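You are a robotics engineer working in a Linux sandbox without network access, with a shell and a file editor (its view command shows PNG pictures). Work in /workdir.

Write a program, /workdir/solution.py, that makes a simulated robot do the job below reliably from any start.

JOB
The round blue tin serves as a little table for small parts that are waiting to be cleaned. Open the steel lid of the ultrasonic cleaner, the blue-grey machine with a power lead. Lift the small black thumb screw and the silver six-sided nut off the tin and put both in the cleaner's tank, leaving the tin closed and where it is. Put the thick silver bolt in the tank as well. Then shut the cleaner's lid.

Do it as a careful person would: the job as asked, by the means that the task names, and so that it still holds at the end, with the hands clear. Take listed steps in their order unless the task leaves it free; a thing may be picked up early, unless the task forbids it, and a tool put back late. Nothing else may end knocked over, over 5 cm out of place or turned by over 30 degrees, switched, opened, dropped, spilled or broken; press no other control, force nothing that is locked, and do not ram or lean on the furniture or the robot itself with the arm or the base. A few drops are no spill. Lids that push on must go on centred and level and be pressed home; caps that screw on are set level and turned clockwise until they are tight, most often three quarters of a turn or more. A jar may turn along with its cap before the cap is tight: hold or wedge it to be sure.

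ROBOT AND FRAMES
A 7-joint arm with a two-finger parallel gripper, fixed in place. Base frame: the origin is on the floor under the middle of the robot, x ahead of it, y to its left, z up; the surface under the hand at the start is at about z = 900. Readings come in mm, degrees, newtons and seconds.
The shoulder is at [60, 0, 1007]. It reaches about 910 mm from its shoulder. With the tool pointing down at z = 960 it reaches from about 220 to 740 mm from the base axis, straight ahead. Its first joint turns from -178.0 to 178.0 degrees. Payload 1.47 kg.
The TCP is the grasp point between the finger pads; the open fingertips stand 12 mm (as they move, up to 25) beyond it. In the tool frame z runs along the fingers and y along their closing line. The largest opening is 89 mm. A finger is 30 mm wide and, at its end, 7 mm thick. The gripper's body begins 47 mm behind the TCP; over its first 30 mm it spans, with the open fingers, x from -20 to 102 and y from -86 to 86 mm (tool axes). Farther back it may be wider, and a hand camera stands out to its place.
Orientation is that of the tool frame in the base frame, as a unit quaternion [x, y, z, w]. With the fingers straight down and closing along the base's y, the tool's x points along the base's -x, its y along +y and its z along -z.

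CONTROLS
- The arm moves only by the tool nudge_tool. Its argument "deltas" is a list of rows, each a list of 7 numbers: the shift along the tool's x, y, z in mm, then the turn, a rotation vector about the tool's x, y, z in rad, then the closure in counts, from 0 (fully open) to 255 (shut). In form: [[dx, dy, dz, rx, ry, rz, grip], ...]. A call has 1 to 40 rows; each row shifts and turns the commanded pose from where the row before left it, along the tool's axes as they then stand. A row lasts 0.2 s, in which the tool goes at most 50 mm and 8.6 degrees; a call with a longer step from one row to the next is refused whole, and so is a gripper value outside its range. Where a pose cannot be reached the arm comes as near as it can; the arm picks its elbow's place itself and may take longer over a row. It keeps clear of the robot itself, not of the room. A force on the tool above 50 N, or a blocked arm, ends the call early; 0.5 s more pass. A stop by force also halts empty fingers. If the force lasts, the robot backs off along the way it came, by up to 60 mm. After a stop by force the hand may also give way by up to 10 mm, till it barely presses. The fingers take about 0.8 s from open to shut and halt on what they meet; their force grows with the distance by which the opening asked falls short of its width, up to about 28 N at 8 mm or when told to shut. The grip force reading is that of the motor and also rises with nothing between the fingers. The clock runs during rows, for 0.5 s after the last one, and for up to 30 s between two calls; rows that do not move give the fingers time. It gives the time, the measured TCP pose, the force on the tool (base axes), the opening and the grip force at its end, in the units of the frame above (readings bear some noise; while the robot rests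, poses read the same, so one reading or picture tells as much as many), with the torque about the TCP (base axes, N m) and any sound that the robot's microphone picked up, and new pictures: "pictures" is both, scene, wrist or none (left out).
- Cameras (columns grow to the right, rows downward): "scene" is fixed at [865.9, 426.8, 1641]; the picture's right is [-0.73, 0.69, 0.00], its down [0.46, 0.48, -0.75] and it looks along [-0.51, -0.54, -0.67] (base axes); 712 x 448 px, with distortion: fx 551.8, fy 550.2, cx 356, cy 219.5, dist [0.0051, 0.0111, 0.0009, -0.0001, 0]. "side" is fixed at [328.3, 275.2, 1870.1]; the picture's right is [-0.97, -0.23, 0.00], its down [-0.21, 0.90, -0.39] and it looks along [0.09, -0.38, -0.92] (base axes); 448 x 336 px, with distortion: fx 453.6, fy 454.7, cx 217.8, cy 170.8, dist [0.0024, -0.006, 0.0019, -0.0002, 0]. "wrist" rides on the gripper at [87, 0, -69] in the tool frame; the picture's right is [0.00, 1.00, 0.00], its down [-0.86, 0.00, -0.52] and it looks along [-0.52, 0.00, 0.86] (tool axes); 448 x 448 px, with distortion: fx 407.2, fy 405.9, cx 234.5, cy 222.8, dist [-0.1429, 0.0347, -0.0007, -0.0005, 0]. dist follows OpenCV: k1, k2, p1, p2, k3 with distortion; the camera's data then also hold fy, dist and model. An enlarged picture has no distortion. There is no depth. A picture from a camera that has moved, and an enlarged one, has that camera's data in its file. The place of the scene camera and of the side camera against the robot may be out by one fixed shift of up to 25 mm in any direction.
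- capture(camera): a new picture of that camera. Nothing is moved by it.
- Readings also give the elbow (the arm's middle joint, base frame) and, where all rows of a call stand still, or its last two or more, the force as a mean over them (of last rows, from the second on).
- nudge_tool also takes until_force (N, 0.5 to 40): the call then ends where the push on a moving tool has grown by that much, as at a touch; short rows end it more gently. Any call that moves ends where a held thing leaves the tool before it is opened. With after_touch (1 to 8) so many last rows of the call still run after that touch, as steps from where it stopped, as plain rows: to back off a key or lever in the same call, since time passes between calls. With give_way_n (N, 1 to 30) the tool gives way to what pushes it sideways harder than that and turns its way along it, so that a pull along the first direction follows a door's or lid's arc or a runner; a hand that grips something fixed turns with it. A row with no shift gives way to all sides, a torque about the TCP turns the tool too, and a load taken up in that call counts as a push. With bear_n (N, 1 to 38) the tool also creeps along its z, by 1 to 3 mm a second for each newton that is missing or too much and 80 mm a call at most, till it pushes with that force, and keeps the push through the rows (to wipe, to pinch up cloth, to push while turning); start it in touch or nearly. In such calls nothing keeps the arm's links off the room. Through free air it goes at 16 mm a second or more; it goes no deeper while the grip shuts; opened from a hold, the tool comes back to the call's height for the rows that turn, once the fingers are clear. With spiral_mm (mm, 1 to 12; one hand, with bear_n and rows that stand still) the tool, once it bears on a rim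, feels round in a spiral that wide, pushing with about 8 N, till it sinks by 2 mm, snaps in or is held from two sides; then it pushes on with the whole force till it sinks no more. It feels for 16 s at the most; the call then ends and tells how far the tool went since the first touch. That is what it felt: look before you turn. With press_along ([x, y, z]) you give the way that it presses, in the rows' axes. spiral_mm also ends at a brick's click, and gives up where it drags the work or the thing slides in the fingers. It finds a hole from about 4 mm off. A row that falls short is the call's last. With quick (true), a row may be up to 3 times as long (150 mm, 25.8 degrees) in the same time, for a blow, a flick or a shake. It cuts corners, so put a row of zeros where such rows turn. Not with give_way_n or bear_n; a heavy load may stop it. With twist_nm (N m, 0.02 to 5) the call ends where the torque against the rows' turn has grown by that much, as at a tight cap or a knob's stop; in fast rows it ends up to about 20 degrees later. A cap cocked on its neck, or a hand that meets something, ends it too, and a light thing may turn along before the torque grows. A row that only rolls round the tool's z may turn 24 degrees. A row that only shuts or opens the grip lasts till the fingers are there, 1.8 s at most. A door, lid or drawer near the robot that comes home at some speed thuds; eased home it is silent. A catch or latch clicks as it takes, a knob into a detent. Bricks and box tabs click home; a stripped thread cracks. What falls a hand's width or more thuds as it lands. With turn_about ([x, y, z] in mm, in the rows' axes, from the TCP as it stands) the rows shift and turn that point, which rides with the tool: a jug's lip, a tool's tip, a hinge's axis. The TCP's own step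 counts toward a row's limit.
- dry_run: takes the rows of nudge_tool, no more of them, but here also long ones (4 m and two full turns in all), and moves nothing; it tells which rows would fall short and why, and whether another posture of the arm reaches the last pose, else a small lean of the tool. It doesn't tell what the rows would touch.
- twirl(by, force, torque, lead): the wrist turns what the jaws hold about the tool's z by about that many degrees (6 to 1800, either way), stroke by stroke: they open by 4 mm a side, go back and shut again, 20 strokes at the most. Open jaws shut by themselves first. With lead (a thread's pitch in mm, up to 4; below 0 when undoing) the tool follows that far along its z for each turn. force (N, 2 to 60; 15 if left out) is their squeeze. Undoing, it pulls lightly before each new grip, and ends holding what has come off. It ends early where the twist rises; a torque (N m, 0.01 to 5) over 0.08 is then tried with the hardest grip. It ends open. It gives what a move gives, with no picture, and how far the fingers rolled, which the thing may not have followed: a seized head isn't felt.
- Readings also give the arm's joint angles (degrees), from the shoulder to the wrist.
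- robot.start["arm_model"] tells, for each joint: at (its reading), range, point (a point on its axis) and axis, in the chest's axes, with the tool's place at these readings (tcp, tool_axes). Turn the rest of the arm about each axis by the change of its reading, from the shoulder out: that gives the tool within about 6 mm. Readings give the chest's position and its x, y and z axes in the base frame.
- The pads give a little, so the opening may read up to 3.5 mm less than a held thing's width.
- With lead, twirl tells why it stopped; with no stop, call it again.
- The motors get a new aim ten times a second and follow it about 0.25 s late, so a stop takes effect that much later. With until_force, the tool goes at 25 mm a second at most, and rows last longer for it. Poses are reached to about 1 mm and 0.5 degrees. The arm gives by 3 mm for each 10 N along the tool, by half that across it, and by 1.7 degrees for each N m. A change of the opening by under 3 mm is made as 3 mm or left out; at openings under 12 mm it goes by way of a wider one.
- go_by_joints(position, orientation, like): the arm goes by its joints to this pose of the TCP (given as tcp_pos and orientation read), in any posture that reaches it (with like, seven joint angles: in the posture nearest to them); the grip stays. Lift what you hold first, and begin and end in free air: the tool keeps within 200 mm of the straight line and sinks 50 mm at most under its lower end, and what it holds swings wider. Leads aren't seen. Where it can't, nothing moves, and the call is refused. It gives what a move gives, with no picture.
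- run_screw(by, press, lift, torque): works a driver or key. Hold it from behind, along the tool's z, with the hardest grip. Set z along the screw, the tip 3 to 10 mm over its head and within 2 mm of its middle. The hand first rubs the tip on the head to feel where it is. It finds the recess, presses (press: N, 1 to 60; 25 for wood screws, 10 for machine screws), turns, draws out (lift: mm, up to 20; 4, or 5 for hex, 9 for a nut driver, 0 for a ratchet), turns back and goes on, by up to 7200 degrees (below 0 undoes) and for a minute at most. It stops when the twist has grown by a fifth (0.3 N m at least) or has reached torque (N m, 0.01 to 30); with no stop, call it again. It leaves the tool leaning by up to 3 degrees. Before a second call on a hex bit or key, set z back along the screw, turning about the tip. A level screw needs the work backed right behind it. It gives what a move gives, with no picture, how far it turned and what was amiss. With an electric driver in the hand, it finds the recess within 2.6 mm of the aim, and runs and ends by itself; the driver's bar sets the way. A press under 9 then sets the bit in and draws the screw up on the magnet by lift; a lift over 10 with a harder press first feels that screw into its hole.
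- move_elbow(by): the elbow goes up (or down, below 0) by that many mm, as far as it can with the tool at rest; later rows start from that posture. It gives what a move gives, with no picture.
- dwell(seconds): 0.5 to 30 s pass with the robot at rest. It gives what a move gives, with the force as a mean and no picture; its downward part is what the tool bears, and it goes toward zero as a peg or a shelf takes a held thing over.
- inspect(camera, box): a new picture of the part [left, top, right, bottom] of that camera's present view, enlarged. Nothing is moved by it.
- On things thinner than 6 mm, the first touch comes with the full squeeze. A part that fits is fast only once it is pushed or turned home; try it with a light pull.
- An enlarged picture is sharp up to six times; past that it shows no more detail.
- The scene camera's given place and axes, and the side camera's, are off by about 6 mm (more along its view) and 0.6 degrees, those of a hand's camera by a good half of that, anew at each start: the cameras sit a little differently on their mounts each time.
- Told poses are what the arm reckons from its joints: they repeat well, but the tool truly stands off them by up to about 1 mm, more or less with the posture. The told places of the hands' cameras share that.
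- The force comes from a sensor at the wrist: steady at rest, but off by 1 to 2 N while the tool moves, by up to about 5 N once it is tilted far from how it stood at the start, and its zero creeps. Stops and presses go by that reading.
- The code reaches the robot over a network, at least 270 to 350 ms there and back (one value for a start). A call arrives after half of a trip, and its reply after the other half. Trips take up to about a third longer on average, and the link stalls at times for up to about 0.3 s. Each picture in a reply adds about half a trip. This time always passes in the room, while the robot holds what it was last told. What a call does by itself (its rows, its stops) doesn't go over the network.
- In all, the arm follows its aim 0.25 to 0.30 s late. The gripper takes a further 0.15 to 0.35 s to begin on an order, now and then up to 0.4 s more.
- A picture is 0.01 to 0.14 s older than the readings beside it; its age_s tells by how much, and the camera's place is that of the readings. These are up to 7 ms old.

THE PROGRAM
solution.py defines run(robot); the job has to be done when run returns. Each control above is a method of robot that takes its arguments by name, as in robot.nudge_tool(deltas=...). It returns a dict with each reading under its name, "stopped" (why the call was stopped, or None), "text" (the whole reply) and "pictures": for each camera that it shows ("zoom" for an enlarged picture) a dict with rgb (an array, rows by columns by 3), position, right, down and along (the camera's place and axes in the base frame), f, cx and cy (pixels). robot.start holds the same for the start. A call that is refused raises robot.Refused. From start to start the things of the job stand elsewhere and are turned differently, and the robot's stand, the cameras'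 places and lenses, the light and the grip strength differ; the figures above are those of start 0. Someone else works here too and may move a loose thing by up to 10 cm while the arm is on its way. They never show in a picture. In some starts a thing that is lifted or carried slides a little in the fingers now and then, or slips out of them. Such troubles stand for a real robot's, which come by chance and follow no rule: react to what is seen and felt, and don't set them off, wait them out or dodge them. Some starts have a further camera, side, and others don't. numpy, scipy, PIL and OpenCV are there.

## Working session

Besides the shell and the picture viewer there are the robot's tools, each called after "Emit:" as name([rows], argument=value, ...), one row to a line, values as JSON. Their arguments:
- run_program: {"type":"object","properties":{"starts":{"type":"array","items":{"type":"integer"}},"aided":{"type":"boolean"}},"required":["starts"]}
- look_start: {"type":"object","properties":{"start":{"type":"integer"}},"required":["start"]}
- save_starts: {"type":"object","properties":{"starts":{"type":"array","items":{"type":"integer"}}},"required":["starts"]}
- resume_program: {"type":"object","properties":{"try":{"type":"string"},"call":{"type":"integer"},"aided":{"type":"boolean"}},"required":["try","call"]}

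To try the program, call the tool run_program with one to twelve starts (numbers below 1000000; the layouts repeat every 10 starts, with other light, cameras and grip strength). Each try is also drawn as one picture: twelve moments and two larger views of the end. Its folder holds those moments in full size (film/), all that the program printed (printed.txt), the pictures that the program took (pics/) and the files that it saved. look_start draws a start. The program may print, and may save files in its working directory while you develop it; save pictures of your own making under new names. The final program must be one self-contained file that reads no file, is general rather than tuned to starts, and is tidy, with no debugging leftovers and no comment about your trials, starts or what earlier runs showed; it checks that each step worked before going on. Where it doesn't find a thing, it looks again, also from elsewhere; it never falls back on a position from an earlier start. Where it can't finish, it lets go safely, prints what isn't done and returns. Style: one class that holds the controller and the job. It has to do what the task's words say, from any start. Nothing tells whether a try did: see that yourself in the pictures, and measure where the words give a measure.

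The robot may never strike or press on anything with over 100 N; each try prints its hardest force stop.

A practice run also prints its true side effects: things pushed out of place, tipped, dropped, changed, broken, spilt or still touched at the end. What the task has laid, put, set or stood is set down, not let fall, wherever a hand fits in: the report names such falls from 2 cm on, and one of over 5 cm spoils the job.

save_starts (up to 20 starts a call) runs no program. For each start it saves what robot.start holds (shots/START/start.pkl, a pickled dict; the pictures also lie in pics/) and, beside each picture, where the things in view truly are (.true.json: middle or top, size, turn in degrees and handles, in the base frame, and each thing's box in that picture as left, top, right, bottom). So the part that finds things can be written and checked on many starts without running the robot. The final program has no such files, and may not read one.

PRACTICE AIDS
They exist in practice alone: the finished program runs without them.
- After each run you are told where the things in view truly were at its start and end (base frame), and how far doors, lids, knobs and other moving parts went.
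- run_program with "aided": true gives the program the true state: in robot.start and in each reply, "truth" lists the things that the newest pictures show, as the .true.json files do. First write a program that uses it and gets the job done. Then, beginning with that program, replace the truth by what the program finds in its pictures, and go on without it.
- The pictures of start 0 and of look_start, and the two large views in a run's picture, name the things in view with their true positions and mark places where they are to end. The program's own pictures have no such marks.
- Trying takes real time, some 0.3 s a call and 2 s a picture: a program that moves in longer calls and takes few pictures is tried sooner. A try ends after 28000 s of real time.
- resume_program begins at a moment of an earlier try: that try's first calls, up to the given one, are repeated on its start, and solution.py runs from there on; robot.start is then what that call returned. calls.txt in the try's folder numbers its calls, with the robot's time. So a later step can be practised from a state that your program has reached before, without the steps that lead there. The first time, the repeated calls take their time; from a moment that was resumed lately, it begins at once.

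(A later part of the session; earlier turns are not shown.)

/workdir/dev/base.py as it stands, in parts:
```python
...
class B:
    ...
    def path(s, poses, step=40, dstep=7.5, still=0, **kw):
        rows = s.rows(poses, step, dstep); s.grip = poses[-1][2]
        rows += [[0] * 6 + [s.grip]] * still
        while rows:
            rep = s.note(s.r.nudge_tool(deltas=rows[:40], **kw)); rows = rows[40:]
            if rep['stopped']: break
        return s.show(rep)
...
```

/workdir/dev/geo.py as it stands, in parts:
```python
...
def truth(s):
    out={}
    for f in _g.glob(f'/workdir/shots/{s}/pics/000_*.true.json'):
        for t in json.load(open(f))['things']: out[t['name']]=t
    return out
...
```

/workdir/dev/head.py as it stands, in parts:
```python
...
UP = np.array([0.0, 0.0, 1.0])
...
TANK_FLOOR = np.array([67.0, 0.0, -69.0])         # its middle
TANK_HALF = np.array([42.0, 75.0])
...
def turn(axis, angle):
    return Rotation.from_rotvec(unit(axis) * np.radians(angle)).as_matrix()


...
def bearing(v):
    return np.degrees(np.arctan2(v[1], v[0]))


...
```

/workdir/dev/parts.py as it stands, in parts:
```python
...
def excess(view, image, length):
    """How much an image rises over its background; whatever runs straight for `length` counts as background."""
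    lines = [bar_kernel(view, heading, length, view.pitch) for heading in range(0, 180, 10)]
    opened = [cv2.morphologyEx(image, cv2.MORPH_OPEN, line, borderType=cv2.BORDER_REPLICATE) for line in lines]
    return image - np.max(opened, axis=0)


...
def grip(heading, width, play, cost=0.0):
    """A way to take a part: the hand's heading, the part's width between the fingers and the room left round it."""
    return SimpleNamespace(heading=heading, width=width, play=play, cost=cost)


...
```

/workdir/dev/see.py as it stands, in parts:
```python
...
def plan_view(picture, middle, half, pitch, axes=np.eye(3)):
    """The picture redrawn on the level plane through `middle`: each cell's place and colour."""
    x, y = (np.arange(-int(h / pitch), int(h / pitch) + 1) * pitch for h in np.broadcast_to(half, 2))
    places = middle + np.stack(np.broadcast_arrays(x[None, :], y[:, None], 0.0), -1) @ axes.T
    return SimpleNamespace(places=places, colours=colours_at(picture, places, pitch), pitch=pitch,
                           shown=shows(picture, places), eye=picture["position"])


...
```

```bash
cd /workdir && cat dev/see.py dev/parts.py
```

```text
GREY_AND_BLUE = np.array([[1 / 3, -2.5], [1 / 3, 0], [1 / 3, 2.5]])


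def camera_axes(picture):
    return np.column_stack([picture["right"], picture["down"], picture["along"]])


def project(picture, points):
    """Columns and rows at which a picture shows base-frame points."""
    local = (points - picture["position"]) @ camera_axes(picture)
    x, y = np.moveaxis(local[..., :2] / np.maximum(local[..., 2:], 1.0), -1, 0)
    k1, k2, _, _, k3 = picture.get("dist", np.zeros(5))
    square = np.minimum(x * x + y * y, 1.5)
    gain = 1 + square * (k1 + square * (k2 + square * k3))
    return picture["cx"] + picture["f"] * gain * x, picture["cy"] + picture.get("fy", picture["f"]) * gain * y


def shows(picture, points):
    columns, rows = project(picture, points)
    height, width = picture["rgb"].shape[:2]
    return (columns >= 0) & (columns <= width - 1) & (rows >= 0) & (rows <= height - 1)


def colours_at(picture, points, detail):
    """Log of red, green and blue at base-frame points, smoothed so that `detail` is the finest that remains."""
    distance = np.linalg.norm(points.reshape(-1, 3).mean(axis=0) - picture["position"])
    blur = max(0.5 * detail * picture["f"] / distance, 0.4)
    image = np.log(cv2.GaussianBlur(np.float32(picture["rgb"]), (0, 0), blur) + 12)
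    where = project(picture, points)[::-1]
    return np.stack([ndimage.map_coordinates(image[..., c], where, order=1, mode="nearest") for c in range(3)], -1)


def plan_view(picture, middle, half, pitch, axes=np.eye(3)):
    """The picture redrawn on the level plane through `middle`: each cell's place and colour."""
    x, y = (np.arange(-int(h / pitch), int(h / pitch) + 1) * pitch for h in np.broadcast_to(half, 2))
    places = middle + np.stack(np.broadcast_arrays(x[None, :], y[:, None], 0.0), -1) @ axes.T
    return SimpleNamespace(places=places, colours=colours_at(picture, places, pitch), pitch=pitch,
                           shown=shows(picture, places), eye=picture["position"])


def ring_mean(view, image, inner, outer):
    """Round each cell, the mean of an image between two radii."""
    steps = np.arange(-int(outer / view.pitch), int(outer / view.pitch) + 1) * view.pitch
    radius = np.hypot(*np.meshgrid(steps, steps))
    kernel = np.float32((radius >= inner) & (radius <= outer))
    return cv2.filter2D(image, -1, kernel / kernel.sum(), borderType=cv2.BORDER_REPLICATE)


def peaks(view, score, floor, apart):
    """Cells where a score is highest for `apart` around and above `floor`, the best first."""
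    top = (score == ndimage.maximum_filter(score, int(2 * apart / view.pitch) + 1)) & (score > floor) & view.shown
    return sorted(zip(*np.nonzero(top)), key=lambda cell: -score[cell])


def lid_contrast(picture, hinges, axes, gap):
    """For each supposed pose of the lid, the step in colour across its right, front, left and back edge."""
    back, front, half, top = LID_OUTLINE
    corners = np.array([[back, -half, top], [front, -half, top], [front, half, top], [back, half, top]])
    edges = np.roll(corners, -1, axis=0) - corners
    outline = corners[:, None] + np.linspace(0.08, 0.92, 14)[:, None] * edges[:, None]
    outwards = gap * np.array([unit(np.cross(edge, UP)) for edge in edges])[:, None]
    local = np.stack([outline - 3 * outwards, outline - outwards, outline + outwards])
    points = hinges[:, None, None, None] + np.einsum("nij,abcj->nabci", axes, local)
    deep, inner, outer = np.moveaxis(colours_at(picture, points, gap) @ GREY_AND_BLUE, 1, 0)
    step = np.linalg.norm(outer - inner, axis=-1) - np.linalg.norm(inner - deep, axis=-1)
    return (np.clip(step, -0.6, 0.6) * shows(picture, points[:, 2])).mean(axis=-1)


def spot_cleaners(picture, middle, half):
    """Dark knobs with the lid's outline round them, as (score, knob, heading), the best first."""
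    view = plan_view(picture, middle - 4 * UP, half, 2.0)
    grey = view.colours.mean(axis=-1)
    darkness = ring_mean(view, grey, 15, 19) - ring_mean(view, grey, 0, 9)
    shifts = np.array(list(product((-5, 0, 5), (-5, 0, 5), (4,))))
    headings = np.arange(0.0, 360, 4)
    axes = np.tile([turn(UP, heading) for heading in headings], (len(shifts), 1, 1))
    bare = np.array([[[x, y, LID_OUTLINE[3]] for y in (-78, -55, -32, 32, 55, 78)] for x in range(20, 120, 24)])
    found = []
    for cell in peaks(view, darkness, 0.25, 20)[:30]:
        knobs = np.repeat(view.places[cell] + shifts, len(headings), axis=0)
        sides = lid_contrast(picture, knobs - axes @ KNOB, axes, 5.0)
        face = colours_at(picture, knobs[:, None, None] + np.einsum("nij,abj->nabi", axes, bare - KNOB), 6.0)
        clutter = sum(np.abs(np.diff(face @ GREY_AND_BLUE, axis=axis)).mean(axis=(1, 2, 3)) for axis in (1, 2))
        score = np.maximum(sides + 0.1, 0.01).prod(axis=1) ** 0.25 - clutter
        found.append((score.max(), knobs[score.argmax()], headings[score.argmax() % len(headings)]))
    return sorted(found, key=lambda guess: -guess[0])


def find_knob(picture, near):
    """The middle of the knob's top, seen from above."""
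    view = plan_view(picture, near, 35, 0.3)
    grey = view.colours.mean(axis=-1)
    step = (ring_mean(view, grey, KNOB_RADIUS + 0.3, KNOB_RADIUS + 2)
            - ring_mean(view, grey, KNOB_RADIUS - 2, KNOB_RADIUS - 0.3))
    cells = peaks(view, step, 0.35, 10)
    return view.places[cells[0]] if cells else None

THREAD_PITCH = 1.5


def find_tin(picture, middle, half):
    """The middle of the tin's top: a disc much bluer than all round it."""
    view = plan_view(picture, middle, half, 1.5)
    blue = view.colours[..., 2] - view.colours[..., 0]
    step = ring_mean(view, blue, 0.6 * TIN_RADIUS, TIN_RADIUS) - ring_mean(view, blue, TIN_RADIUS + 1, TIN_RADIUS + 14)
    cells = peaks(view, step, 0.45, 30)
    return view.places[cells[0]] if cells else None


def bar_kernel(view, heading, length, width):
    """The cells covered by a bar at this heading."""
    reach = int(np.hypot(length, width) / 2 / view.pitch)
    x, y = np.meshgrid(*[np.arange(-reach, reach + 1) * view.pitch] * 2)
    cosine, sine, _ = level(heading)
    return np.uint8((np.abs(x * cosine + y * sine) <= length / 2) & (np.abs(y * cosine - x * sine) <= width / 2))


def bar_mean(view, image, heading, length, width):
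    kernel = np.float32(bar_kernel(view, heading, length, width))
    return cv2.filter2D(image, -1, kernel / kernel.sum(), borderType=cv2.BORDER_REPLICATE)


def excess(view, image, length):
    """How much an image rises over its background; whatever runs straight for `length` counts as background."""
    lines = [bar_kernel(view, heading, length, view.pitch) for heading in range(0, 180, 10)]
    opened = [cv2.morphologyEx(image, cv2.MORPH_OPEN, line, borderType=cv2.BORDER_REPLICATE) for line in lines]
    return image - np.max(opened, axis=0)


def round_about(view, image, cell, radius, count=72):
    """An image's values on a circle round a cell."""
    offsets = np.array([level(angle)[1::-1] for angle in np.arange(count) * 360 / count]) * radius / view.pitch
    return ndimage.map_coordinates(image, (cell + offsets).T, order=1, mode="nearest")


def spot_parts(name, picture, middle, half):
    """Places that are worth a closer look for a part, the most likely first."""
    view = plan_view(picture, middle, half, 1.5)
    length = 75 if name == BOLT else 36
    value = view.colours.max(axis=-1)
    bright, dark = excess(view, view.colours.min(axis=-1), length), excess(view, -value, length)
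    clutter = np.float32(value < np.percentile(value[view.shown], 75) - 0.8)
    if name == BOLT:
        marked = np.minimum(bright + dark, 0.25)
        score = np.max([3 * bar_mean(view, marked - clutter, heading, 54, 9) - 2 * bar_mean(view, marked, heading, 80, 26)
                        for heading in range(0, 180, 10)], axis=0)
    else:
        marked = np.minimum(dark, 0.7) if name == SCREW else np.minimum(bright, 0.4)
        score = ring_mean(view, marked, 0, 8) - ring_mean(view, bright + dark, 16, 24)
    score -= 0.5 * ring_mean(view, clutter, 16, 26)
    return [view.places[cell] for cell in peaks(view, score, 0.02, 25)]


def grip(heading, width, play, cost=0.0):
    """A way to take a part: the hand's heading, the part's width between the fingers and the room left round it."""
    return SimpleNamespace(heading=heading, width=width, play=play, cost=cost)


def measure_screw(picture, middle):
    """The thumb screw: a small black thing on its own, round from above, or with its shank out if it lies."""
    view = plan_view(picture, middle, 50, 0.5)
    value = view.colours.max(axis=-1)
    blue = view.colours[..., 2] - view.colours[..., 0]
    black = (excess(view, -value, 36) > 0.5) | (excess(view, -blue, 36) > 0.45)
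    black = ndimage.binary_fill_holes(ndimage.binary_closing(black, iterations=3))
    labels, count = ndimage.label(ndimage.binary_opening(black, iterations=3) & view.shown)
    for label in range(1, count + 1):
        blob = labels == label
        depth, gap = (ndimage.distance_transform_edt(mask) * view.pitch for mask in (blob, ~blob))
        alone = np.mean(value[(gap > 2) & (gap < 4)] > np.percentile(value[blob], 25) + 0.25) > 0.93
        places = view.places[blob]
        head = view.places[depth > 0.8 * depth.max()].mean(axis=0)
        spread = np.linalg.norm(places - head, axis=1)
        if alone and 110 < len(places) * view.pitch ** 2 < 330 and 4 < depth.max() < 10 and spread.max() < 26:
            if spread.max() < 13:
                return head, [grip(heading, 16.5, 13) for heading in range(0, 360, 15)]
            shank = bearing(places[spread > 12].mean(axis=0) - head)
            return head, [grip(shank + angle, 16.5, 13) for angle in (0, 180)]
    return None


def measure_nut(picture, middle):
    """The nut: a bright ring round a hole, or one bright flat with nothing near it if it stands on edge."""
    view = plan_view(picture, middle, 50, 0.4)
    white = view.colours.min(axis=-1)
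    face, hole, outside = (ring_mean(view, white, *radii) for radii in ((4.8, 7.5), (0, 3.5), (9.8, 12)))
    for cell in peaks(view, 2 * face - hole - outside, 0.4, 10):
        if np.mean(round_about(view, white, cell, 6) > round_about(view, white, cell, 11) + 0.05) > 0.8 \
                and face[cell] > hole[cell] + 0.2:
            corners = np.abs(round_about(view, white, cell, 8.6) - round_about(view, white, cell, 10.5))
            corner = -np.degrees(np.angle(np.fft.fft(corners)[6])) / 6
            return view.places[cell], [grip(corner + angle, 16, 13, cost=2 * abs(wrap(angle, 60)))
                                       for angle in range(0, 360, 10)]
    for cell in peaks(view, hole - outside, 0.25, 10):
        around = [np.ptp(round_about(view, view.colours[..., c], cell, 13)) for c in range(3)]
        if max(around) < 0.3 and round_about(view, white, cell, 7).max() < hole[cell] - 0.2:
            return view.places[cell], [grip(heading, 18, 12) for heading in range(0, 360, 15)]
    return None


def measure_bolt(picture, middle):
    """The bolt: a long band that ripples with the pitch of its thread, and the bright flat of the head at one end."""
    fine = plan_view(picture, middle, 56, 0.25)
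    grey = fine.colours.mean(axis=-1)
    grey -= cv2.GaussianBlur(grey, (0, 0), THREAD_PITCH / 2 / fine.pitch)
    view = plan_view(picture, middle, 56, 0.5)
    bands = []
    for heading in range(0, 180, 10):
        phase = np.float32(2 * np.pi / THREAD_PITCH * (fine.places - middle) @ level(heading))
        waves = [cv2.GaussianBlur(grey * wave(phase), (0, 0), 1.0 / fine.pitch)[::2, ::2] for wave in (np.cos, np.sin)]
        ripple = cv2.morphologyEx(np.hypot(*waves), cv2.MORPH_OPEN, bar_kernel(view, heading, 12, view.pitch))
        bands.append((bar_mean(view, ripple, heading, 44, 5), ripple))
    score, ripple = max(bands, key=lambda band: band[0].max())
    labels, _ = ndimage.label(ripple > 0.45 * score.max())
    places = view.places[labels == max(labels.flat[score.argmax()], 1)]
    if score.max() < 0.007 or len(places) < 100:
        return None
    centre = places.mean(axis=0)
    along = np.linalg.svd(places - centre, full_matrices=False)[2][0]
    ends = np.percentile((places - centre) @ along, [0.5, 99.5])
    if not 43 < np.ptp(ends) < 60:
        return None
    shank = centre + ends.mean() * along
    flats = colours_at(picture, shank + np.outer([-29, 29], along), 3.0).min(axis=-1)
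    along *= np.sign(flats[1] - flats[0])
    return shank + 4 * along, [grip(bearing(along), np.ptp(ends), len(places) / 4 / np.ptp(ends), score.max())]
```

```bash
cd /workdir && cat dev/aided.py dev/collect.py dev/t_parts.py dev/t_kn.py dev/t_sv.py dev/geo.py dev/t_cl.py; diff dev/motion.py dev/motion_dbg.py; ls runs
```

```text
    def shot(self, tag, target=None, half=None, cam='wrist'):
        import pickle
        self.n = getattr(self, 'n', 0) + 1
        if target is None:
            rep = self.robot.capture(camera=cam); pic = rep['pictures'][cam]
        else:
            w = dict(self.robot.start['pictures']['wrist']); R0 = Rotation.from_quat(self.robot.start['orientation']).as_matrix()
            C = self.axes @ R0.T @ np.column_stack([w['right'], w['down'], w['along']])
            c = C.T @ (target - self.tcp - self.axes @ self.camera_offset)
            u = w['cx'] + w['f'] * c[0] / c[2]; v = w['cy'] + w['f'] * c[1] / c[2]; h = half * w['f'] / c[2]
            rep = self.robot.inspect(camera='wrist', box=[int(max(0, u - h)), int(max(0, v - h)), int(min(448, u + h)), int(min(448, v + h))]); pic = rep['pictures']['zoom']
        self.note(rep)
        pickle.dump(dict(pic=pic, truth=dict(self.truth), p=self.tcp, R=self.axes, lid=self.lid_angle), open('%02d_%s.pkl' % (self.n, tag), 'wb'))

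    def note(self, rep):
        for t in rep.get('truth', []): self.truth[t['name']] = t

    def state(self, *a):
        r = self.reading
        print(*a, 't', r['time'], r['tcp_pos'], 'F', r['contact_force'], 'open', r['opening'], 'q', np.round(r['joint angles']).astype(int).tolist(), (r['stopped'] or '')[18:45], flush=True, file=open('log.txt', 'a'))

    def debug_arc(self): self.state('arc')
    def debug_pick(self, part, place, axes, touch): self.state('pick', part.name, np.round(part.place), 'z', np.round(axes[:, 2], 2), 'hd %.0f' % bearing(axes[:, 0]), 'touch', touch)
    def debug_place(self, name, touch): self.state('place', name, 'touch', touch)

    def locate_cleaner(self):
        self.truth = {}; self.note(self.robot.start)
        lid = self.truth['cleaner lid']; self.hinge = np.array(lid['pivot']); ax = lid['axis']
        self.heading = bearing(ax) + 90; self.cleaner_axes = turn(UP, self.heading)
        knob = self.on_cleaner(KNOB)
        self.unwind(*self.view_pose(knob, [300])); self.shot('far'); self.state('far')
        for i, (h, d) in enumerate(((0, 210), (60, 210), (-60, 210))):
            assert self.move_over(knob, [d], headings=[h, h * 0.7]); self.shot('knob%d' % i)
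        for i, lean in enumerate((-10,)):
            axes = attitude(self.heading, lean)
            assert self.travel(knob - 110 * axes[:, 2], axes); self.shot('knob%d' % (i + 3))

    def measure_lid(self):
        assert self.move_over(self.on_cleaner([150, 0, 0]), [320, 360])
        self.shot('lid'); print('lid', self.lid_angle, self.truth['cleaner lid']['now'])
        return self.truth['cleaner lid']['now']

    def view_tank(self):
        floor = self.on_cleaner(TANK_FLOOR)
        assert self.move_over(floor, [350, 380])
        self.shot('tank', floor, 95)

    def new_in_tank(self, name):
        self.view_tank(); t = self.truth[{SCREW: 'small thumb screw'}.get(name, name)]
        loc = (np.array(t['centre']) - self.on_cleaner(TANK_FLOOR)) @ self.cleaner_axes
        self.state('in tank?', name, np.round(loc), t['tilt'])
        ok = np.all(np.abs(loc[:2]) < TANK_HALF) and 0 < loc[2] < 40
        if ok: self.tank_content = np.vstack([self.tank_content] + [[loc[0] + a, loc[1] + b, 0] for a in (-8, 8) for b in (-8, 8)])
        return ok

    def find_part(self, name):
        key = {SCREW: 'small thumb screw'}.get(name, name)
        self.shot('scene', cam='scene')
        if key not in self.truth: self.shot('side', cam='side')
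        t = self.truth[key]; c = np.array(t['centre'])
        if name != NUT:
            self.move_over(np.r_[c[:2] + [50, -60], 900], [420, 380, 340]); self.shot('survey')
        for _ in range(4):
            t = self.truth[key]; c = np.array(t['centre'])
            assert self.move_over(c, [210, 250, 290, 330]); self.shot('over_' + name[-3:]); self.shot('zoom_' + name[-3:], c, 55)
            t = self.truth[key]
            if np.linalg.norm(np.array(t['centre']) - c) < 3: break
            print('MOVED', name, c, t)
        foot, top = t['foot_top_z']
        foot = 923.0 if t['centre'][2] > 920 else 900.0
        c = np.array(t['centre'], float)
        heads = {SCREW: np.arange(0, 360, 30.0) + self.azimuth(c), NUT: np.arange(0, 360, 60.0) + t['yaw'], BOLT: np.array([0, 180.0]) + t['yaw']}[name]
        if name == BOLT: c[2] = foot + 6.7
        if name == SCREW and t['tilt'] < 10: c[2] = top - 4
        return SimpleNamespace(name=name, place=c, support=foot, grips=[SimpleNamespace(heading=h, width=GRIP_WIDTH[name], play=10 if name == BOLT else 13, cost=0) for h in heads])


    def work(self):
        self.truth = {}; self.note(self.robot.start)
        lid = self.truth['cleaner lid']; self.hinge = np.array(lid['pivot'])
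        self.heading = bearing(lid['axis']) + 90; self.cleaner_axes = turn(UP, self.heading)
        rng = np.random.default_rng(int(abs(self.tcp).sum() * 10))
        self.unwind(*self.view_pose(self.on_cleaner(KNOB), [300]))
        spots = [[255, 30], [250, -90], [322, -110], [200, -50]]; rng.shuffle(spots)
        for name, spot in zip((SCREW, NUT), spots):
            key = {SCREW: 'small thumb screw'}.get(name, name)
            c = np.array(self.truth[key]['centre'], float); c[2] = {SCREW: 946, NUT: 927}[name]
            heads = np.arange(0, 360, 60.0) + self.truth[key]['yaw']
            part = SimpleNamespace(name=name, place=c, support=923.0, grips=[SimpleNamespace(heading=h, width=16, play=13, cost=0) for h in heads])
            self.pick(part)
            p = self.on_cleaner([*spot, -130 + rng.uniform(70, 120)])
            self.travel(p, attitude(self.azimuth(p), 15))
            self.set_jaws(50)
        self.move_over(self.on_cleaner([290, -60, -130]), [400, 360]); self.state('before elbow')
        self.reading = self.robot.move_elbow(by=100); self.state('after elbow')
        self.shot('survey')
        for key in ('small thumb screw', 'nut', 'bolt'):
            if key in self.truth: self.shot('farzoom_' + key[-3:], np.array(self.truth[key]['centre'], float), 55)
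        for key in ('small thumb screw', 'nut'):
            c = np.array(self.truth[key]['centre'], float)
            if self.move_over(c, [210, 250, 290, 330]): self.shot('zoom_' + key[-3:], c, 55)
            t = self.truth[key]; print(key, t['centre'], t['tilt'])
import sys,glob,time,pickle; sys.path.insert(0,'dev')
exec(open('dev/head.py').read()+open('dev/see.py').read()+open('dev/parts.py').read())
np.set_printoptions(precision=1,suppress=True,linewidth=190)
KEY={SCREW:'small thumb screw',NUT:'nut',BOLT:'bolt'}; TAG={'rew':SCREW,'nut':NUT,'olt':BOLT}
FN={SCREW:measure_screw,NUT:measure_nut,BOLT:measure_bolt}
name=TAG[sys.argv[1]]; files=sorted(glob.glob('runs/00[5-9]_*/*zoom_*.pkl')+glob.glob('runs/01*/*zoom_*.pkl'))
def centre(pic,z):
    h,w=pic['rgb'].shape[:2]; r=camera_axes(pic)@[(w/2-pic['cx'])/pic['f'],(h/2-pic['cy'])/pic['f'],1]; return pic['position']+r*(z-pic['position'][2])/r[2]
errs=[];t0=time.time()
for f in files:
    if '008_start4' in f or '007_start9' in f and int(f.split('/')[-1][:2])>25: continue
    d=pickle.load(open(f,'rb')); pic=d['pic']; t=d['truth'].get(KEY[name]); own=t and f.endswith(sys.argv[1]+'.pkl')
    c=np.array(t['centre'],float) if t else np.array([0,0,905.]); z=c[2]+({SCREW:10 if c[2]>930 else 0,NUT:4,BOLT:0}[name]); z=min(z,946)
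    if not own and z>935 and name!=SCREW: z=908
    r=FN[name](pic,centre(pic,z))
    if r is None:
        if own: print('MISS',f,t['tilt'],c)
        continue
    e=(r[0]-c)[:2]
    if np.linalg.norm(e)>14: errs.append('FALSE %s'%f[7:].replace('_start','s')[:-4]+(' %.0fx%.1f r%.3f'%(r[1][0].width,r[1][0].play,r[1][0].cost) if name==BOLT else ''))
    elif own:
        g=r[1][0]; per={SCREW:180,NUT:60,BOLT:360}[name]
        errs.append('%s:%.0f,%.0f/%.0f'%(f[7:].replace('_start','s').split('/')[0]+('f' if 'far' in f else ''),*e,wrap(g.heading-t['yaw'],per))+('[%d]'%len(r[1]) if name!=BOLT else ' %.0fx%.1f r%.3f'%(g.width,g.play,g.cost)))
print(' | '.join(errs)); print(time.time()-t0,len(files))
import sys,glob,time,pickle; sys.path.insert(0,'dev')
exec(open('dev/head.py').read()+open('dev/see.py').read())
np.set_printoptions(precision=1,suppress=True,linewidth=190)
for d in sorted(glob.glob('runs/00[5678]_*')):
    fs=sorted(glob.glob(d+'/*knob[012].pkl'))
    if len(fs)<3: continue
    D=[pickle.load(open(f,'rb')) for f in fs]; lid=D[0]['truth']['cleaner lid']; h=bearing(lid['axis'])+90; A=turn(UP,h); k=np.array(lid['pivot'])+A@(KNOB+6*UP)
    seen=[find_knob(x['pic'],k+[3,-4,0]) for x in D]
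    M=np.vstack([np.c_[np.eye(2),-camera_axes(x['pic'])[:2,:2]] for x in D]); b=np.concatenate([p[:2] for p in seen])
    sol,res=np.linalg.lstsq(M,b,rcond=None)[:2]
    # heading + height
    pic=D[0]['pic']; best=[]
    G=np.array(list(product(np.arange(-3,3.01,.15),np.arange(-9,9.1,1.5),(-1,0,1),(-1,0,1))))
    ax=np.array([turn(UP,h+g) for g in G[:,0]]); top=seen[0]+np.c_[G[:,2:],G[:,1]]
    sd=lid_contrast(pic,top-ax@(KNOB+6*UP),ax,1.0); i=sd.sum(1).argmax()
    print(d[5:],'raw',(seen[0]-k)[:2]@A[:2,:2],'knob err',(sol[:2]-k[:2])@A[:2,:2],'cam',sol[2:],'res %.1f'%np.sqrt(res[0]/2),'fit',G[i].round(2).tolist(),(sd[i]*100).astype(int))
    for f in sorted(glob.glob(d+'/*_lid.pkl')):
        x=pickle.load(open(f,'rb')); pic=dict(x['pic']); pic['position']=pic['position']+camera_axes(pic)[:,:2]@sol[2:]
        hinge=np.r_[sol[:2],k[2]]-A@(KNOB+6*UP); an=np.arange(-6,110,.5); ax=np.array([A@turn([0,-1,0],a) for a in an])
        out=[]
        for gap in (1.5,2.5):
            sd=lid_contrast(pic,np.tile(hinge,(len(an),1)),ax,gap); sc=sd[:,:3].mean(1); i=sc.argmax(); far=np.abs(an-an[i])>6
            out+=['| %.1f'%an[i],(sd[i]*100).astype(int),'next %.0f %.2f'%(an[far][sc[far].argmax()],sc[far].max())]
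        print('      lid',x['truth']['cleaner lid']['now'],*out)
import sys,glob,time,pickle; sys.path.insert(0,'dev')
exec(open('dev/head.py').read()+open('dev/see.py').read()+open('dev/parts.py').read())
KEY={SCREW:'small thumb screw',NUT:'nut',BOLT:'bolt'}
t0=time.time(); ims=[]
for f in sorted(glob.glob('runs/00[79]_*/*survey.pkl')):
    if '007' in f and int(f.split('/')[-1][:2]) not in (9,18): continue
    d=pickle.load(open(f,'rb')); pic=d['pic']; out=[]; im=pic['rgb'][...,::-1].copy(); ims.append(im)
    for name in KEY:
        t=d['truth'].get(KEY[name]); c=np.array(t['centre'],float)
        if c[2]>950 or not shows(pic,c): continue
        cand=spot_parts(name,pic,np.r_[pic['position'][:2],c[2]],260)
        for i,p in enumerate(cand[:4]):
            u,v=project(pic,p); cv2.putText(im,name[-3]+str(i),(int(u),int(v)),0,0.5,{SCREW:(0,0,255),NUT:(0,255,0),BOLT:(0,255,255)}[name],1)
        r=[i for i,p in enumerate(cand) if np.linalg.norm(p-c)<22]
        out.append('%s %s/%d'%(name[-3:],r[0] if r else 'NONE',len(cand)))
    tin=find_tin(pic,np.r_[pic['position'][:2],923],260)
    print(f[5:-11],*out,end=' || ')
print(time.time()-t0)
cv2.imwrite('/tmp/m.png',np.vstack([np.hstack(ims[i:i+4]) for i in (2,10,19)]))
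import pickle,numpy as np,cv2
np.set_printoptions(precision=1, suppress=True, linewidth=160)
def K(pic): return np.array([[pic['f'],0,pic['cx']],[0,pic.get('fy',pic['f']),pic['cy']],[0,0,1]])
def D(pic): return np.array(pic.get('dist',np.zeros(5)),float)
def proj(pic,P):
    d=np.atleast_2d(P)-pic['position']
    c=np.stack([d@pic['right'],d@pic['down'],d@pic['along']],1)
    return cv2.projectPoints(c,np.zeros(3),np.zeros(3),K(pic),D(pic))[0].reshape(-1,2)
def ray(pic,uv):
    n=cv2.undistortPoints(np.array(uv,float).reshape(-1,1,2),K(pic),D(pic)).reshape(-1,2)
    return n[:,:1]*pic['right']+n[:,1:]*pic['down']+pic['along']
def onz(pic,uv,z):
    r=ray(pic,uv); return pic['position']+r*((z-pic['position'][2])/r[:,2:3])
def tri(obs):
    A=np.zeros((3,3));b=np.zeros(3)
    for pic,uv in obs:
        r=ray(pic,uv)[0]; r/=np.linalg.norm(r); M=np.eye(3)-np.outer(r,r); A+=M; b+=M@pic['position']
    return np.linalg.solve(A,b)
def L(f): return pickle.load(open(f,'rb'))['pic']
import json,glob as _g
def truth(s):
    out={}
    for f in _g.glob(f'/workdir/shots/{s}/pics/000_*.true.json'):
        for t in json.load(open(f))['things']: out[t['name']]=t
    return out
def start(s): return pickle.load(open(f'/workdir/shots/{s}/start.pkl','rb'))
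import sys,glob,time; sys.path.insert(0,'dev')
exec(open('dev/head.py').read()+open('dev/see.py').read())
from geo import truth,start,L
import pickle
np.set_printoptions(precision=1,suppress=True,linewidth=170)
def test(tag,pic,tr,mid=None,half=560):
    lid=tr['cleaner lid']; h=bearing(lid['axis'])+90; k=np.array(lid['pivot'])+turn(UP,h)@KNOB
    t=time.time(); f=spot_cleaners(pic,np.array([350,0,1051.]) if mid is None else k+[15,-10,0],half)
    good=[g for g in f if np.linalg.norm(g[1]-k)<40]; bad=[g for g in f if np.linalg.norm(g[1]-k)>=40]
    return '%s %s bad %.2f |'%(tag,('%.2f d%2.0f h%4.0f'%(good[0][0],np.linalg.norm(good[0][1]-k),wrap(good[0][2]-h)) if good else 'none'.ljust(14)),bad[0][0] if bad else 0)
for s in range(20):
    st=start(s); print(s,*[test(c,st['pictures'][c],truth(s)) for c in ('scene','side','wrist') if c in st['pictures']])
for f in sorted(glob.glob('runs/007*/*far.pkl')):
    d=pickle.load(open(f,'rb')); print(f,test('far',d['pic'],d['truth'],1,200))
111a112
>                 if 'force' not in self.reading["stopped"]: self.state('STOP', self.reading["text"][:900].replace('\n', ' | '))
002_start0
003_start0
004_start5
004_start9
005_start5
006_start6
006_start8
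007_start0
007_start1
007_start18
007_start2
007_start3
007_start4
007_start7
007_start9
008_start14
008_start4
008_start9
009_start0
009_start1
009_start12
009_start19
009_start3
009_start5
009_start6
009_start8
```

```bash
cd /workdir && python dev/t_parts.py rew; cat > /tmp/s.py <<'E'
import sys,glob,time,pickle; sys.path.insert(0,'dev')
exec(open('dev/head.py').read()+open('dev/see.py').read()+open('dev/parts.py').read())
ims=[]
for f in sorted(glob.glob('runs/00[5-9]_*/*_zoom_rew.pkl')):
    d=pickle.load(open(f,'rb')); pic=d['pic']; t=d['truth']['small thumb screw']; c=np.array(t['centre'],float); c[2]+=10*(c[2]>930)
    v=plan_view(pic,c,35,0.5); value=v.colours.max(-1); blue=v.colours[...,2]-v.colours[...,0]
    rgb=np.clip(np.exp(v.colours)-12,0,255).astype(np.uint8)[...,::-1]
    a=excess(v,-value,36); b=excess(v,-blue,36)
    im=np.vstack([rgb,np.dstack([np.clip(b*200,0,255),np.clip(a*200,0,255),255*((a>.5)|(b>.45))]).astype(np.uint8)]).copy()
    cv2.putText(im,f[7:-17].replace('_start','s'),(2,12),0,0.4,(0,255,255),1)
    ims.append(im)
while len(ims)%11: ims.append(ims[0]*0)
cv2.imwrite('/tmp/m.png',np.vstack([np.hstack(ims[i:i+11]) for i in range(0,len(ims),11)]))
E
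python /tmp/s.py
```

```text
MISS runs/006_start6/11_zoom_rew.pkl 0 [ 484. -436.  936.]
MISS runs/007_start3/11_zoom_rew.pkl 0 [471. 519. 936.]
MISS runs/007_start7/11_zoom_rew.pkl 0 [400. 590. 936.]
MISS runs/009_start12/02_farzoom_rew.pkl 74 [424. 741. 906.]
5s5:-4,-2/45[24] | 6s8:1,-1/-45[24] | 7s0:-4,-0/-90[24] | 7s1:2,2/45[24] | 7s18:1,-2/-45[24] | 7s2:-1,-1/45[24] | 7s4:2,-4/-90[24] | 7s9:2,-2/-90[24] | 8s14:0,2/-90[24] | 8s9:2,-2/-90[24] | 9s0f:-4,2/-61[24] | 9s0:-4,-0/-61[24] | 9s1f:6,9/-52[2] | 9s1:2,6/-54[2] | 9s12:2,7/-87[2] | 9s19f:-7,-3/-12[24] | 9s19:-5,-1/-12[24] | 9s3f:-10,7/87[2] | 9s3:-9,7/-87[2] | 9s6f:-3,4/86[2] | 9s6:-3,5/89[2] | 9s8f:-3,-8/-85[2] | 9s8:-2,-7/-87[2]
2.8060550689697266 97
```

View /tmp/m.png

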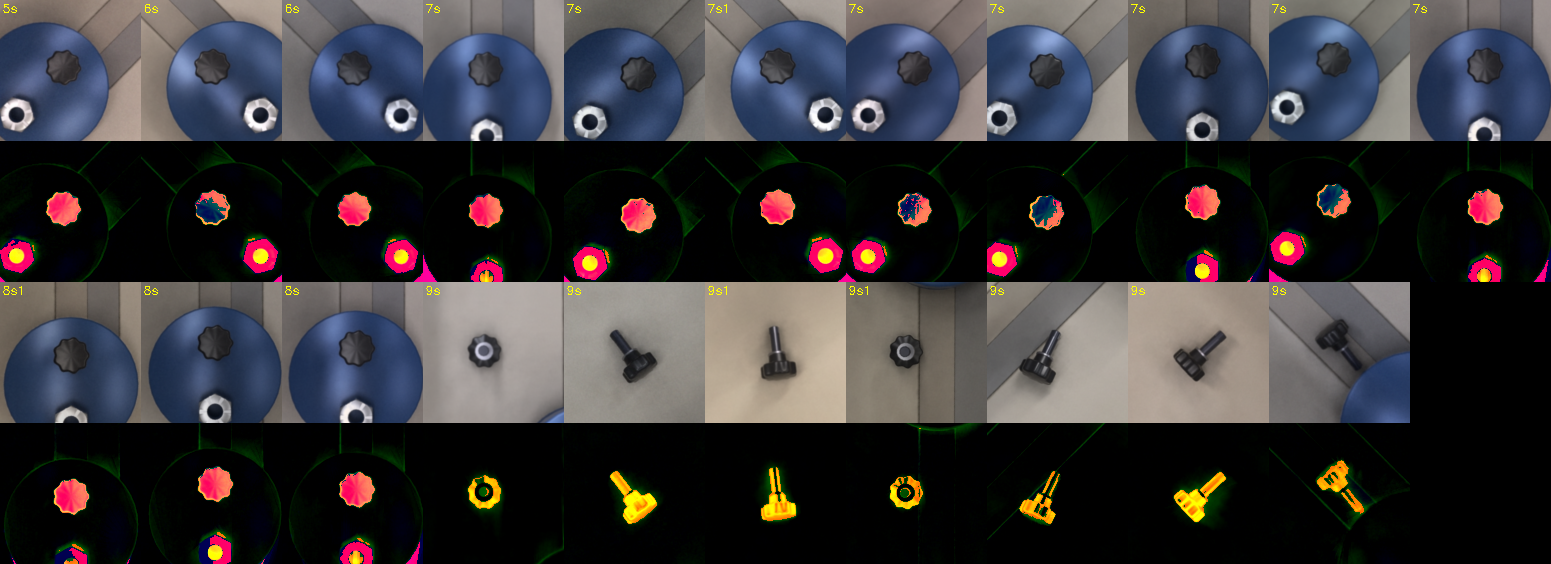

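```bash
cd /workdir && python - <<'E'
import re
s=open('dev/parts.py').read()
s=s.replace('black = (excess(view, -value, 36) > 0.5) | (excess(view, -blue, 36) > 0.45)','black = excess(view, -value, 36) + excess(view, -blue, 36) > 0.52')
s=s.replace("return shank + 4 * along, [grip(bearing(along), np.ptp(ends), len(places) / 4 / np.ptp(ends), score.max())]","return shank + 4 * along, [grip(bearing(along) + angle, 10, 12) for angle in (0, 180)]")
open('dev/parts.py','w').write(s)
E
python dev/t_parts.py rew; python dev/t_parts.py nut
```

```text
MISS runs/009_start12/02_farzoom_rew.pkl 74 [424. 741. 906.]
5s5:-4,-2/45[24] | 6s6:0,-2/-45[24] | 6s8:1,-1/-45[24] | 7s0:-4,-0/-90[24] | 7s1:2,2/45[24] | 7s18:1,-2/-45[24] | 7s2:-1,-1/45[24] | 7s3:-6,0/45[24] | 7s4:2,-5/-90[24] | 7s7:-3,-5/45[24] | 7s9:2,-2/-90[24] | 8s14:0,2/-90[24] | 8s9:2,-2/-90[24] | 9s0f:-4,2/-61[24] | 9s0:-4,-0/-61[24] | 9s1f:6,9/-52[2] | 9s1:2,6/-54[2] | 9s12:1,7/-87[2] | 9s19f:-7,-3/-12[24] | 9s19:-5,-0/-12[24] | 9s3f:-10,7/88[2] | 9s3:-9,7/-87[2] | 9s6f:-3,4/85[2] | 9s6:-3,5/90[2] | 9s8f:-3,-8/-84[2] | 9s8:-2,-7/-86[2]
2.899855136871338 97
5s5:-5,-1/-2[36] | 6s6:1,-2/-2[36] | 6s8:2,-1/-2[36] | 7s0:-4,-1/-2[36] | 7s1:1,3/-2[36] | 7s18:1,-1/-1[36] | 7s2:-2,-0/-1[36] | 7s3:-7,0/-1[36] | 7s4:2,-3/-2[36] | 7s7:-3,-5/-1[36] | 7s9:2,-1/-6[36] | 8s14:-0,2/-3[36] | 8s9:2,-0/-5[36] | 9s0f:-5,2/10[24] | 9s0:0,-3/10[24] | 9s1f:1,3/2[36] | 9s1:2,2/-3[36] | 9s12f:1,-0/4[36] | 9s12:1,-0/-6[36] | 9s19f:-6,1/7[36] | 9s19:-6,1/-20[36] | 9s3f:-7,-0/-12[36] | 9s3:-6,0/-24[36] | 9s6f:1,-2/1[36] | 9s6:-0,-2/-0[36] | 9s8f:-0,-1/14[36] | 9s8:1,-0/12[36]
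2.9801251888275146 97
```

```bash
cd /workdir && python - <<'E'
import sys; sys.path.insert(0,'dev')
from geo import *
for k,t in truth(0).items(): print(k,{a:b for a,b in t.items() if a not in('name','box')})
E
cat > /tmp/s.py <<'E'
import sys,glob,time,pickle; sys.path.insert(0,'dev')
exec(open('dev/head.py').read()+open('dev/see.py').read()+open('dev/parts.py').read())
rows=[]
for d in ['runs/005_start5','runs/006_start6','runs/007_start3','runs/007_start7','runs/008_start14','runs/007_start1']:
    ims=[]; ref=None
    for f in sorted(glob.glob(d+'/*_tank.pkl'))[:4]:
        x=pickle.load(open(f,'rb')); pic=x['pic']; lid=x['truth']['cleaner lid']; A=turn(UP,bearing(lid['axis'])+90); fl=np.array(lid['pivot'])+A@TANK_FLOOR
        v=plan_view(pic,fl,TANK_HALF+8,1.0,A)
        rgb=np.clip(np.exp(v.colours)-12,0,255).astype(np.uint8)[...,::-1]
        g=v.colours.mean(-1)
        if ref is None: ref=g
        dd=g-ref; e=ndimage.gaussian_gradient_magnitude(dd,1.0)
        ims+=[rgb,np.dstack([np.clip(e*2500,0,255)]*3).astype(np.uint8)]
    rows.append(np.hstack(ims))
w=max(r.shape[1] for r in rows); rows=[np.pad(r,((0,0),(0,w-r.shape[1]),(0,0))) for r in rows]
cv2.imwrite('/tmp/m.png',np.hstack([np.vstack(rows[:3]),np.vstack(rows[3:])]))
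E
python /tmp/s.py
```

```text
cleaner lid {'centre': [396.0, 65.0, 1030.0], 'moves': 'turns', 'axis': [0.0, -1.0, 0.0], 'pivot': [328.0, 65.0, 1030.0], 'now': -0.0, 'shut_open': [0.0, 100.0]}
small thumb screw {'centre': [650.0, 34.0, 936.0], 'size': [16.0, 17.0, 26.0], 'yaw': 90.0, 'tilt': 0, 'foot_top_z': [923.0, 950.0]}
nut {'centre': [650.0, 70.0, 927.0], 'size': [19.0, 16.0, 8.0], 'yaw': 90.0, 'tilt': 0, 'foot_top_z': [923.0, 931.0]}
bolt {'centre': [709.0, -32.0, 909.0], 'size': [58.0, 20.0, 17.0], 'yaw': 89.0, 'tilt': 0, 'foot_top_z': [900.0, 917.0]}
paste wax tin {'centre': [650.0, 50.0, 910.0], 'size': [70.0, 70.0, 20.0], 'yaw': 90.0, 'tilt': 0, 'foot_top_z': [900.0, 919.0]}
cleaner start key {'centre': [467.0, 107.0, 972.0], 'moves': 'slides', 'axis': [-1.0, 0.0, 0.0], 'now': -0.0, 'shut_open': [0.0, 3.0]}
cleaner plug {'centre': [313.0, -180.0, 952.0], 'size': [36.0, 36.0, 55.0], 'yaw': 90.0, 'tilt': 90, 'foot_top_z': [934.0, 970.0]}
cleaner lead {'centre': [404.0, -127.0, 914.0], 'corners': [[342.0, -180.0, 952.0], [448.0, -171.0, 903.0], [455.0, -107.0, 903.0], [350.0, -36.0, 928.0]], 'top_z': 952.0}
nuts drawer {'centre': [325.0, -305.0, 1027.0], 'moves': 'slides', 'axis': [1.0, 0.0, 0.0], 'now': 0.0, 'shut_open': [0.0, 85.0]}
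shims drawer {'centre': [325.0, -305.0, 982.0], 'moves': 'slides', 'axis': [1.0, 0.0, 0.0], 'now': 0.0, 'shut_open': [0.0, 85.0]}
wax tin lid {'centre': [650.0, 50.0, 919.0], 'size': [74.0, 74.0, 8.0], 'yaw': 90.0, 'tilt': 0, 'foot_top_z': [915.0, 923.0]}
nylon cleaning brush {'centre': [510.0, -240.0, 908.0], 'size': [190.0, 15.0, 17.0], 'yaw': 174.0, 'tilt': 0, 'foot_top_z': [900.0, 917.0], 'handles': [[548.0, -244.0, 904.0]]}
swivels drawer {'centre': [325.0, -305.0, 937.0], 'moves': 'slides', 'axis': [1.0, 0.0, 0.0], 'now': 0.0, 'shut_open': [0.0, 85.0]}
washers drawer {'centre': [325.0, -380.0, 1027.0], 'moves': 'slides', 'axis': [1.0, 0.0, 0.0], 'now': 0.0, 'shut_open': [0.0, 85.0]}
```

View /tmp/m.png

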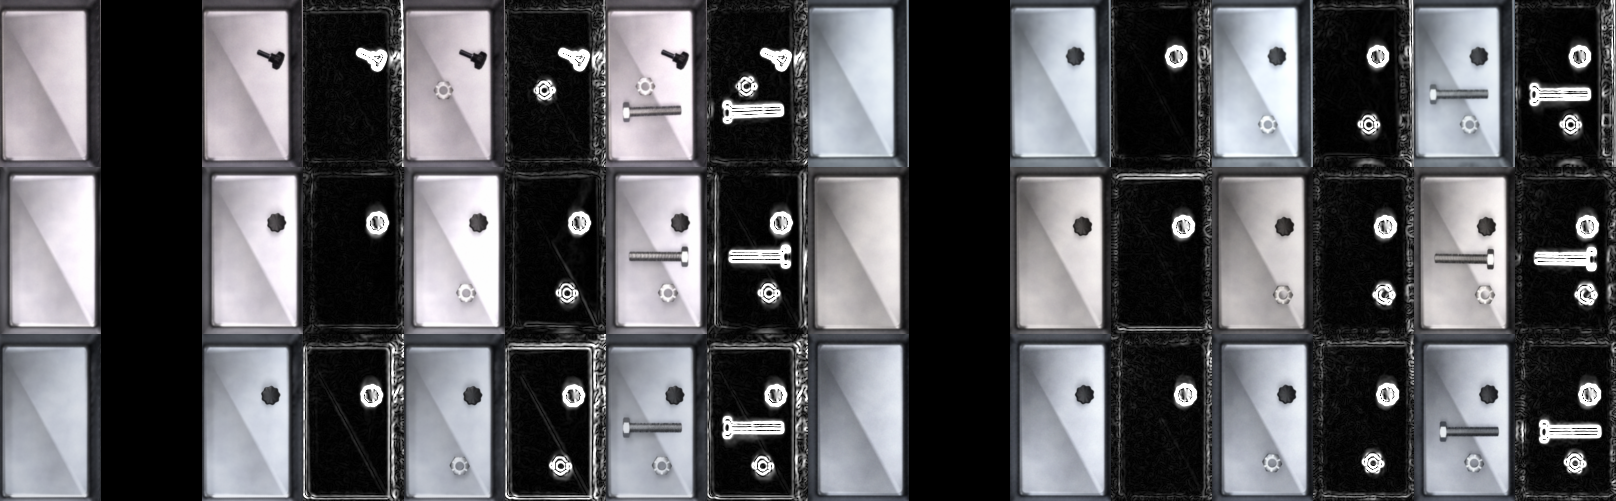

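```bash
cd /workdir && python dev/t_kn.py 2>&1 | cut -c1-170 | grep -v '^      lid'; cat > /tmp/s.py <<'E'
import sys,glob,time,pickle; sys.path.insert(0,'dev')
exec(open('dev/head.py').read()+open('dev/see.py').read()+open('dev/parts.py').read())
for d in sorted(glob.glob('runs/00[5-8]_*')):
    ref=None; out=[]
    for f in sorted(glob.glob(d+'/*_tank.pkl'))[:5]:
        x=pickle.load(open(f,'rb')); pic=x['pic']; lid=x['truth']['cleaner lid']; A=turn(UP,bearing(lid['axis'])+90); fl=np.array(lid['pivot'])+A@TANK_FLOOR
        v=plan_view(pic,fl,TANK_HALF-7,1.0,A); g=v.colours.mean(-1)
        if ref is None: ref=g; continue
        e=ndimage.gaussian_gradient_magnitude(g-ref,1.0)
        out.append([int(ndimage.binary_opening(ndimage.binary_fill_holes(ndimage.binary_closing(e>t,iterations=2)),iterations=3).sum()) for t in (0.03,0.045,0.06)])
    print(d,out)
E
python /tmp/s.py; grep -h "^arc" runs/007*/log.txt | cut -c1-110 | head -8
```

```text
005_start5 raw [-4.9  1.8] knob err [-2.2 -0.2] cam [ 2.6 -2.3] res 0.1 fit [-0.3, -1.5, 0.0, 0.0] [56 51 53 18]
006_start6 raw [ 1.1 -0.7] knob err [-0.6  0.1] cam [-0.8  1.7] res 0.0 fit [-0.0, 1.5, 0.0, 0.0] [54 54 51 24]
006_start8 raw [0.9 0.4] knob err [-2.  -0.3] cam [-0.3  2.9] res 0.1 fit [-0.0, -1.5, 0.0, 0.0] [56 51 54 23]
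007_start0 raw [-4.5 -0.4] knob err [-1.1  0.2] cam [ 0.1 -3.5] res 0.0 fit [-0.3, -1.5, 0.0, 0.0] [53 46 53 21]
007_start1 raw [1.4 1.4] knob err [-1.6 -0.1] cam [0.2 3.3] res 0.1 fit [-0.0, 1.5, 0.0, 0.0] [59 59 58 26]
007_start18 raw [ 1.3 -0.5] knob err [-0.8 -0.8] cam [-0.6  2.2] res 0.2 fit [-0.0, 3.0, -1.0, 0.0] [59 55 54 28]
007_start2 raw [-2.6  0.4] knob err [-2.5  0.7] cam [-0.1 -0.2] res 0.1 fit [-0.45, -4.5, 0.0, 0.0] [59 52 46 23]
007_start3 raw [-4.7  3.7] knob err [-1.  -0.6] cam [ 5.1 -2.4] res 0.2 fit [-0.0, 1.5, 0.0, 0.0] [48 47 55 28]
007_start4 raw [ 1.5 -2.2] knob err [-1.4  0.4] cam [-3.6  1.5] res 0.1 fit [-0.0, 1.5, 0.0, 0.0] [58 57 56 29]
007_start7 raw [-6.9 -1.8] knob err [-2.5  0.3] cam [ 0.1 -4.8] res 0.1 fit [-0.3, -1.5, 0.0, 0.0] [49 50 52 23]
007_start9 raw [ 1.2 -0.7] knob err [-1.6  0.4] cam [-1.7  2.7] res 0.1 fit [0.15, 4.5, -1.0, 0.0] [57 56 56 25]
008_start14 raw [-0.9  1.4] knob err [-1.8 -0.1] cam [1.1 1.6] res 0.2 fit [-0.15, 4.5, 0.0, 0.0] [59 55 57 27]
008_start4 raw [ 1.5 -2.2] knob err [-1.4  0.4] cam [-3.6  1.5] res 0.1 fit [-0.0, 1.5, 0.0, 0.0] [58 57 56 29]
008_start9 raw [ 1.2 -0.7] knob err [-1.6  0.4] cam [-1.7  2.7] res 0.1 fit [0.15, 4.5, -1.0, 0.0] [55 55 57 24]
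runs/005_start5 [[482, 455, 440], [859, 804, 747], [1848, 1717, 1629]]
runs/006_start6 [[487, 435, 409], [840, 760, 703], [1915, 1718, 1585]]
runs/006_start8 [[427, 396, 365], [797, 717, 672], [813, 711, 671], [798, 725, 661]]
runs/007_start0 [[474, 430, 405], [872, 783, 729], [1895, 1694, 1593]]
runs/007_start1 [[471, 423, 395], [869, 773, 732], [1893, 1744, 1647]]
runs/007_start18 [[435, 398, 382], [836, 764, 729], [1789, 1651, 1550]]
runs/007_start2 [[467, 426, 403], [831, 751, 699], [1859, 1701, 1598]]
runs/007_start3 [[474, 427, 411], [918, 758, 714], [1969, 1726, 1585]]
runs/007_start4 [[413, 389, 366], [810, 741, 690], [813, 759, 693], [811, 759, 701]]
runs/007_start7 [[460, 418, 397], [838, 744, 694], [1801, 1615, 1540]]
runs/007_start9 [[440, 405, 384], [868, 793, 738], [876, 790, 741], [847, 777, 741]]
runs/008_start14 [[495, 452, 423], [926, 833, 790], [1994, 1819, 1686]]
runs/008_start4 [[413, 389, 370], [828, 747, 694], [821, 747, 697], [806, 744, 692]]
runs/008_start9 [[464, 421, 398], [882, 810, 753], [1902, 1770, 1681]]
arc t 37.0 [285.9, 65.0, 1153.0] F [-0.5, -4.0, 5.4] open 24.1 q [6, -61, 7, 135, 3, 86, 10] 
arc t 189.6 [435.7, 64.7, 1067.4] F [-11.0, 0.5, 0.1] open 24.1 q [12, -10, -2, 109, 1, 91, 9] 
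arc t 36.2 [121.4, 354.7, 1154.1] F [-1.1, -1.0, 7.2] open 23.9 q [70, -35, 12, 122, -4, 76, 37] 
arc t 186.2 [227.9, 461.0, 1068.2] F [-4.9, -3.1, -1.2] open 23.9 q [58, 11, 12, 85, 2, 93, 24] 
arc t 37.8 [318.8, -85.2, 1152.7] F [-4.0, -3.6, 4.0] open 23.9 q [-19, -52, 6, 132, -6, 83, 30] 
arc t 196.1 [425.0, -191.5, 1067.3] F [-9.4, 4.3, -1.2] open 23.9 q [-16, -4, -12, 104, 2, 91, 16] 
arc t 35.7 [120.7, 354.1, 1153.8] F [-1.1, 0.8, 6.0] open 24.1 q [70, -35, 13, 123, -4, 76, 36] 
arc t 182.2 [226.7, 460.9, 1067.1] F [-8.9, -5.2, -0.7] open 24.1 q [70, 11, -3, 85, 4, 93, 22] 
```

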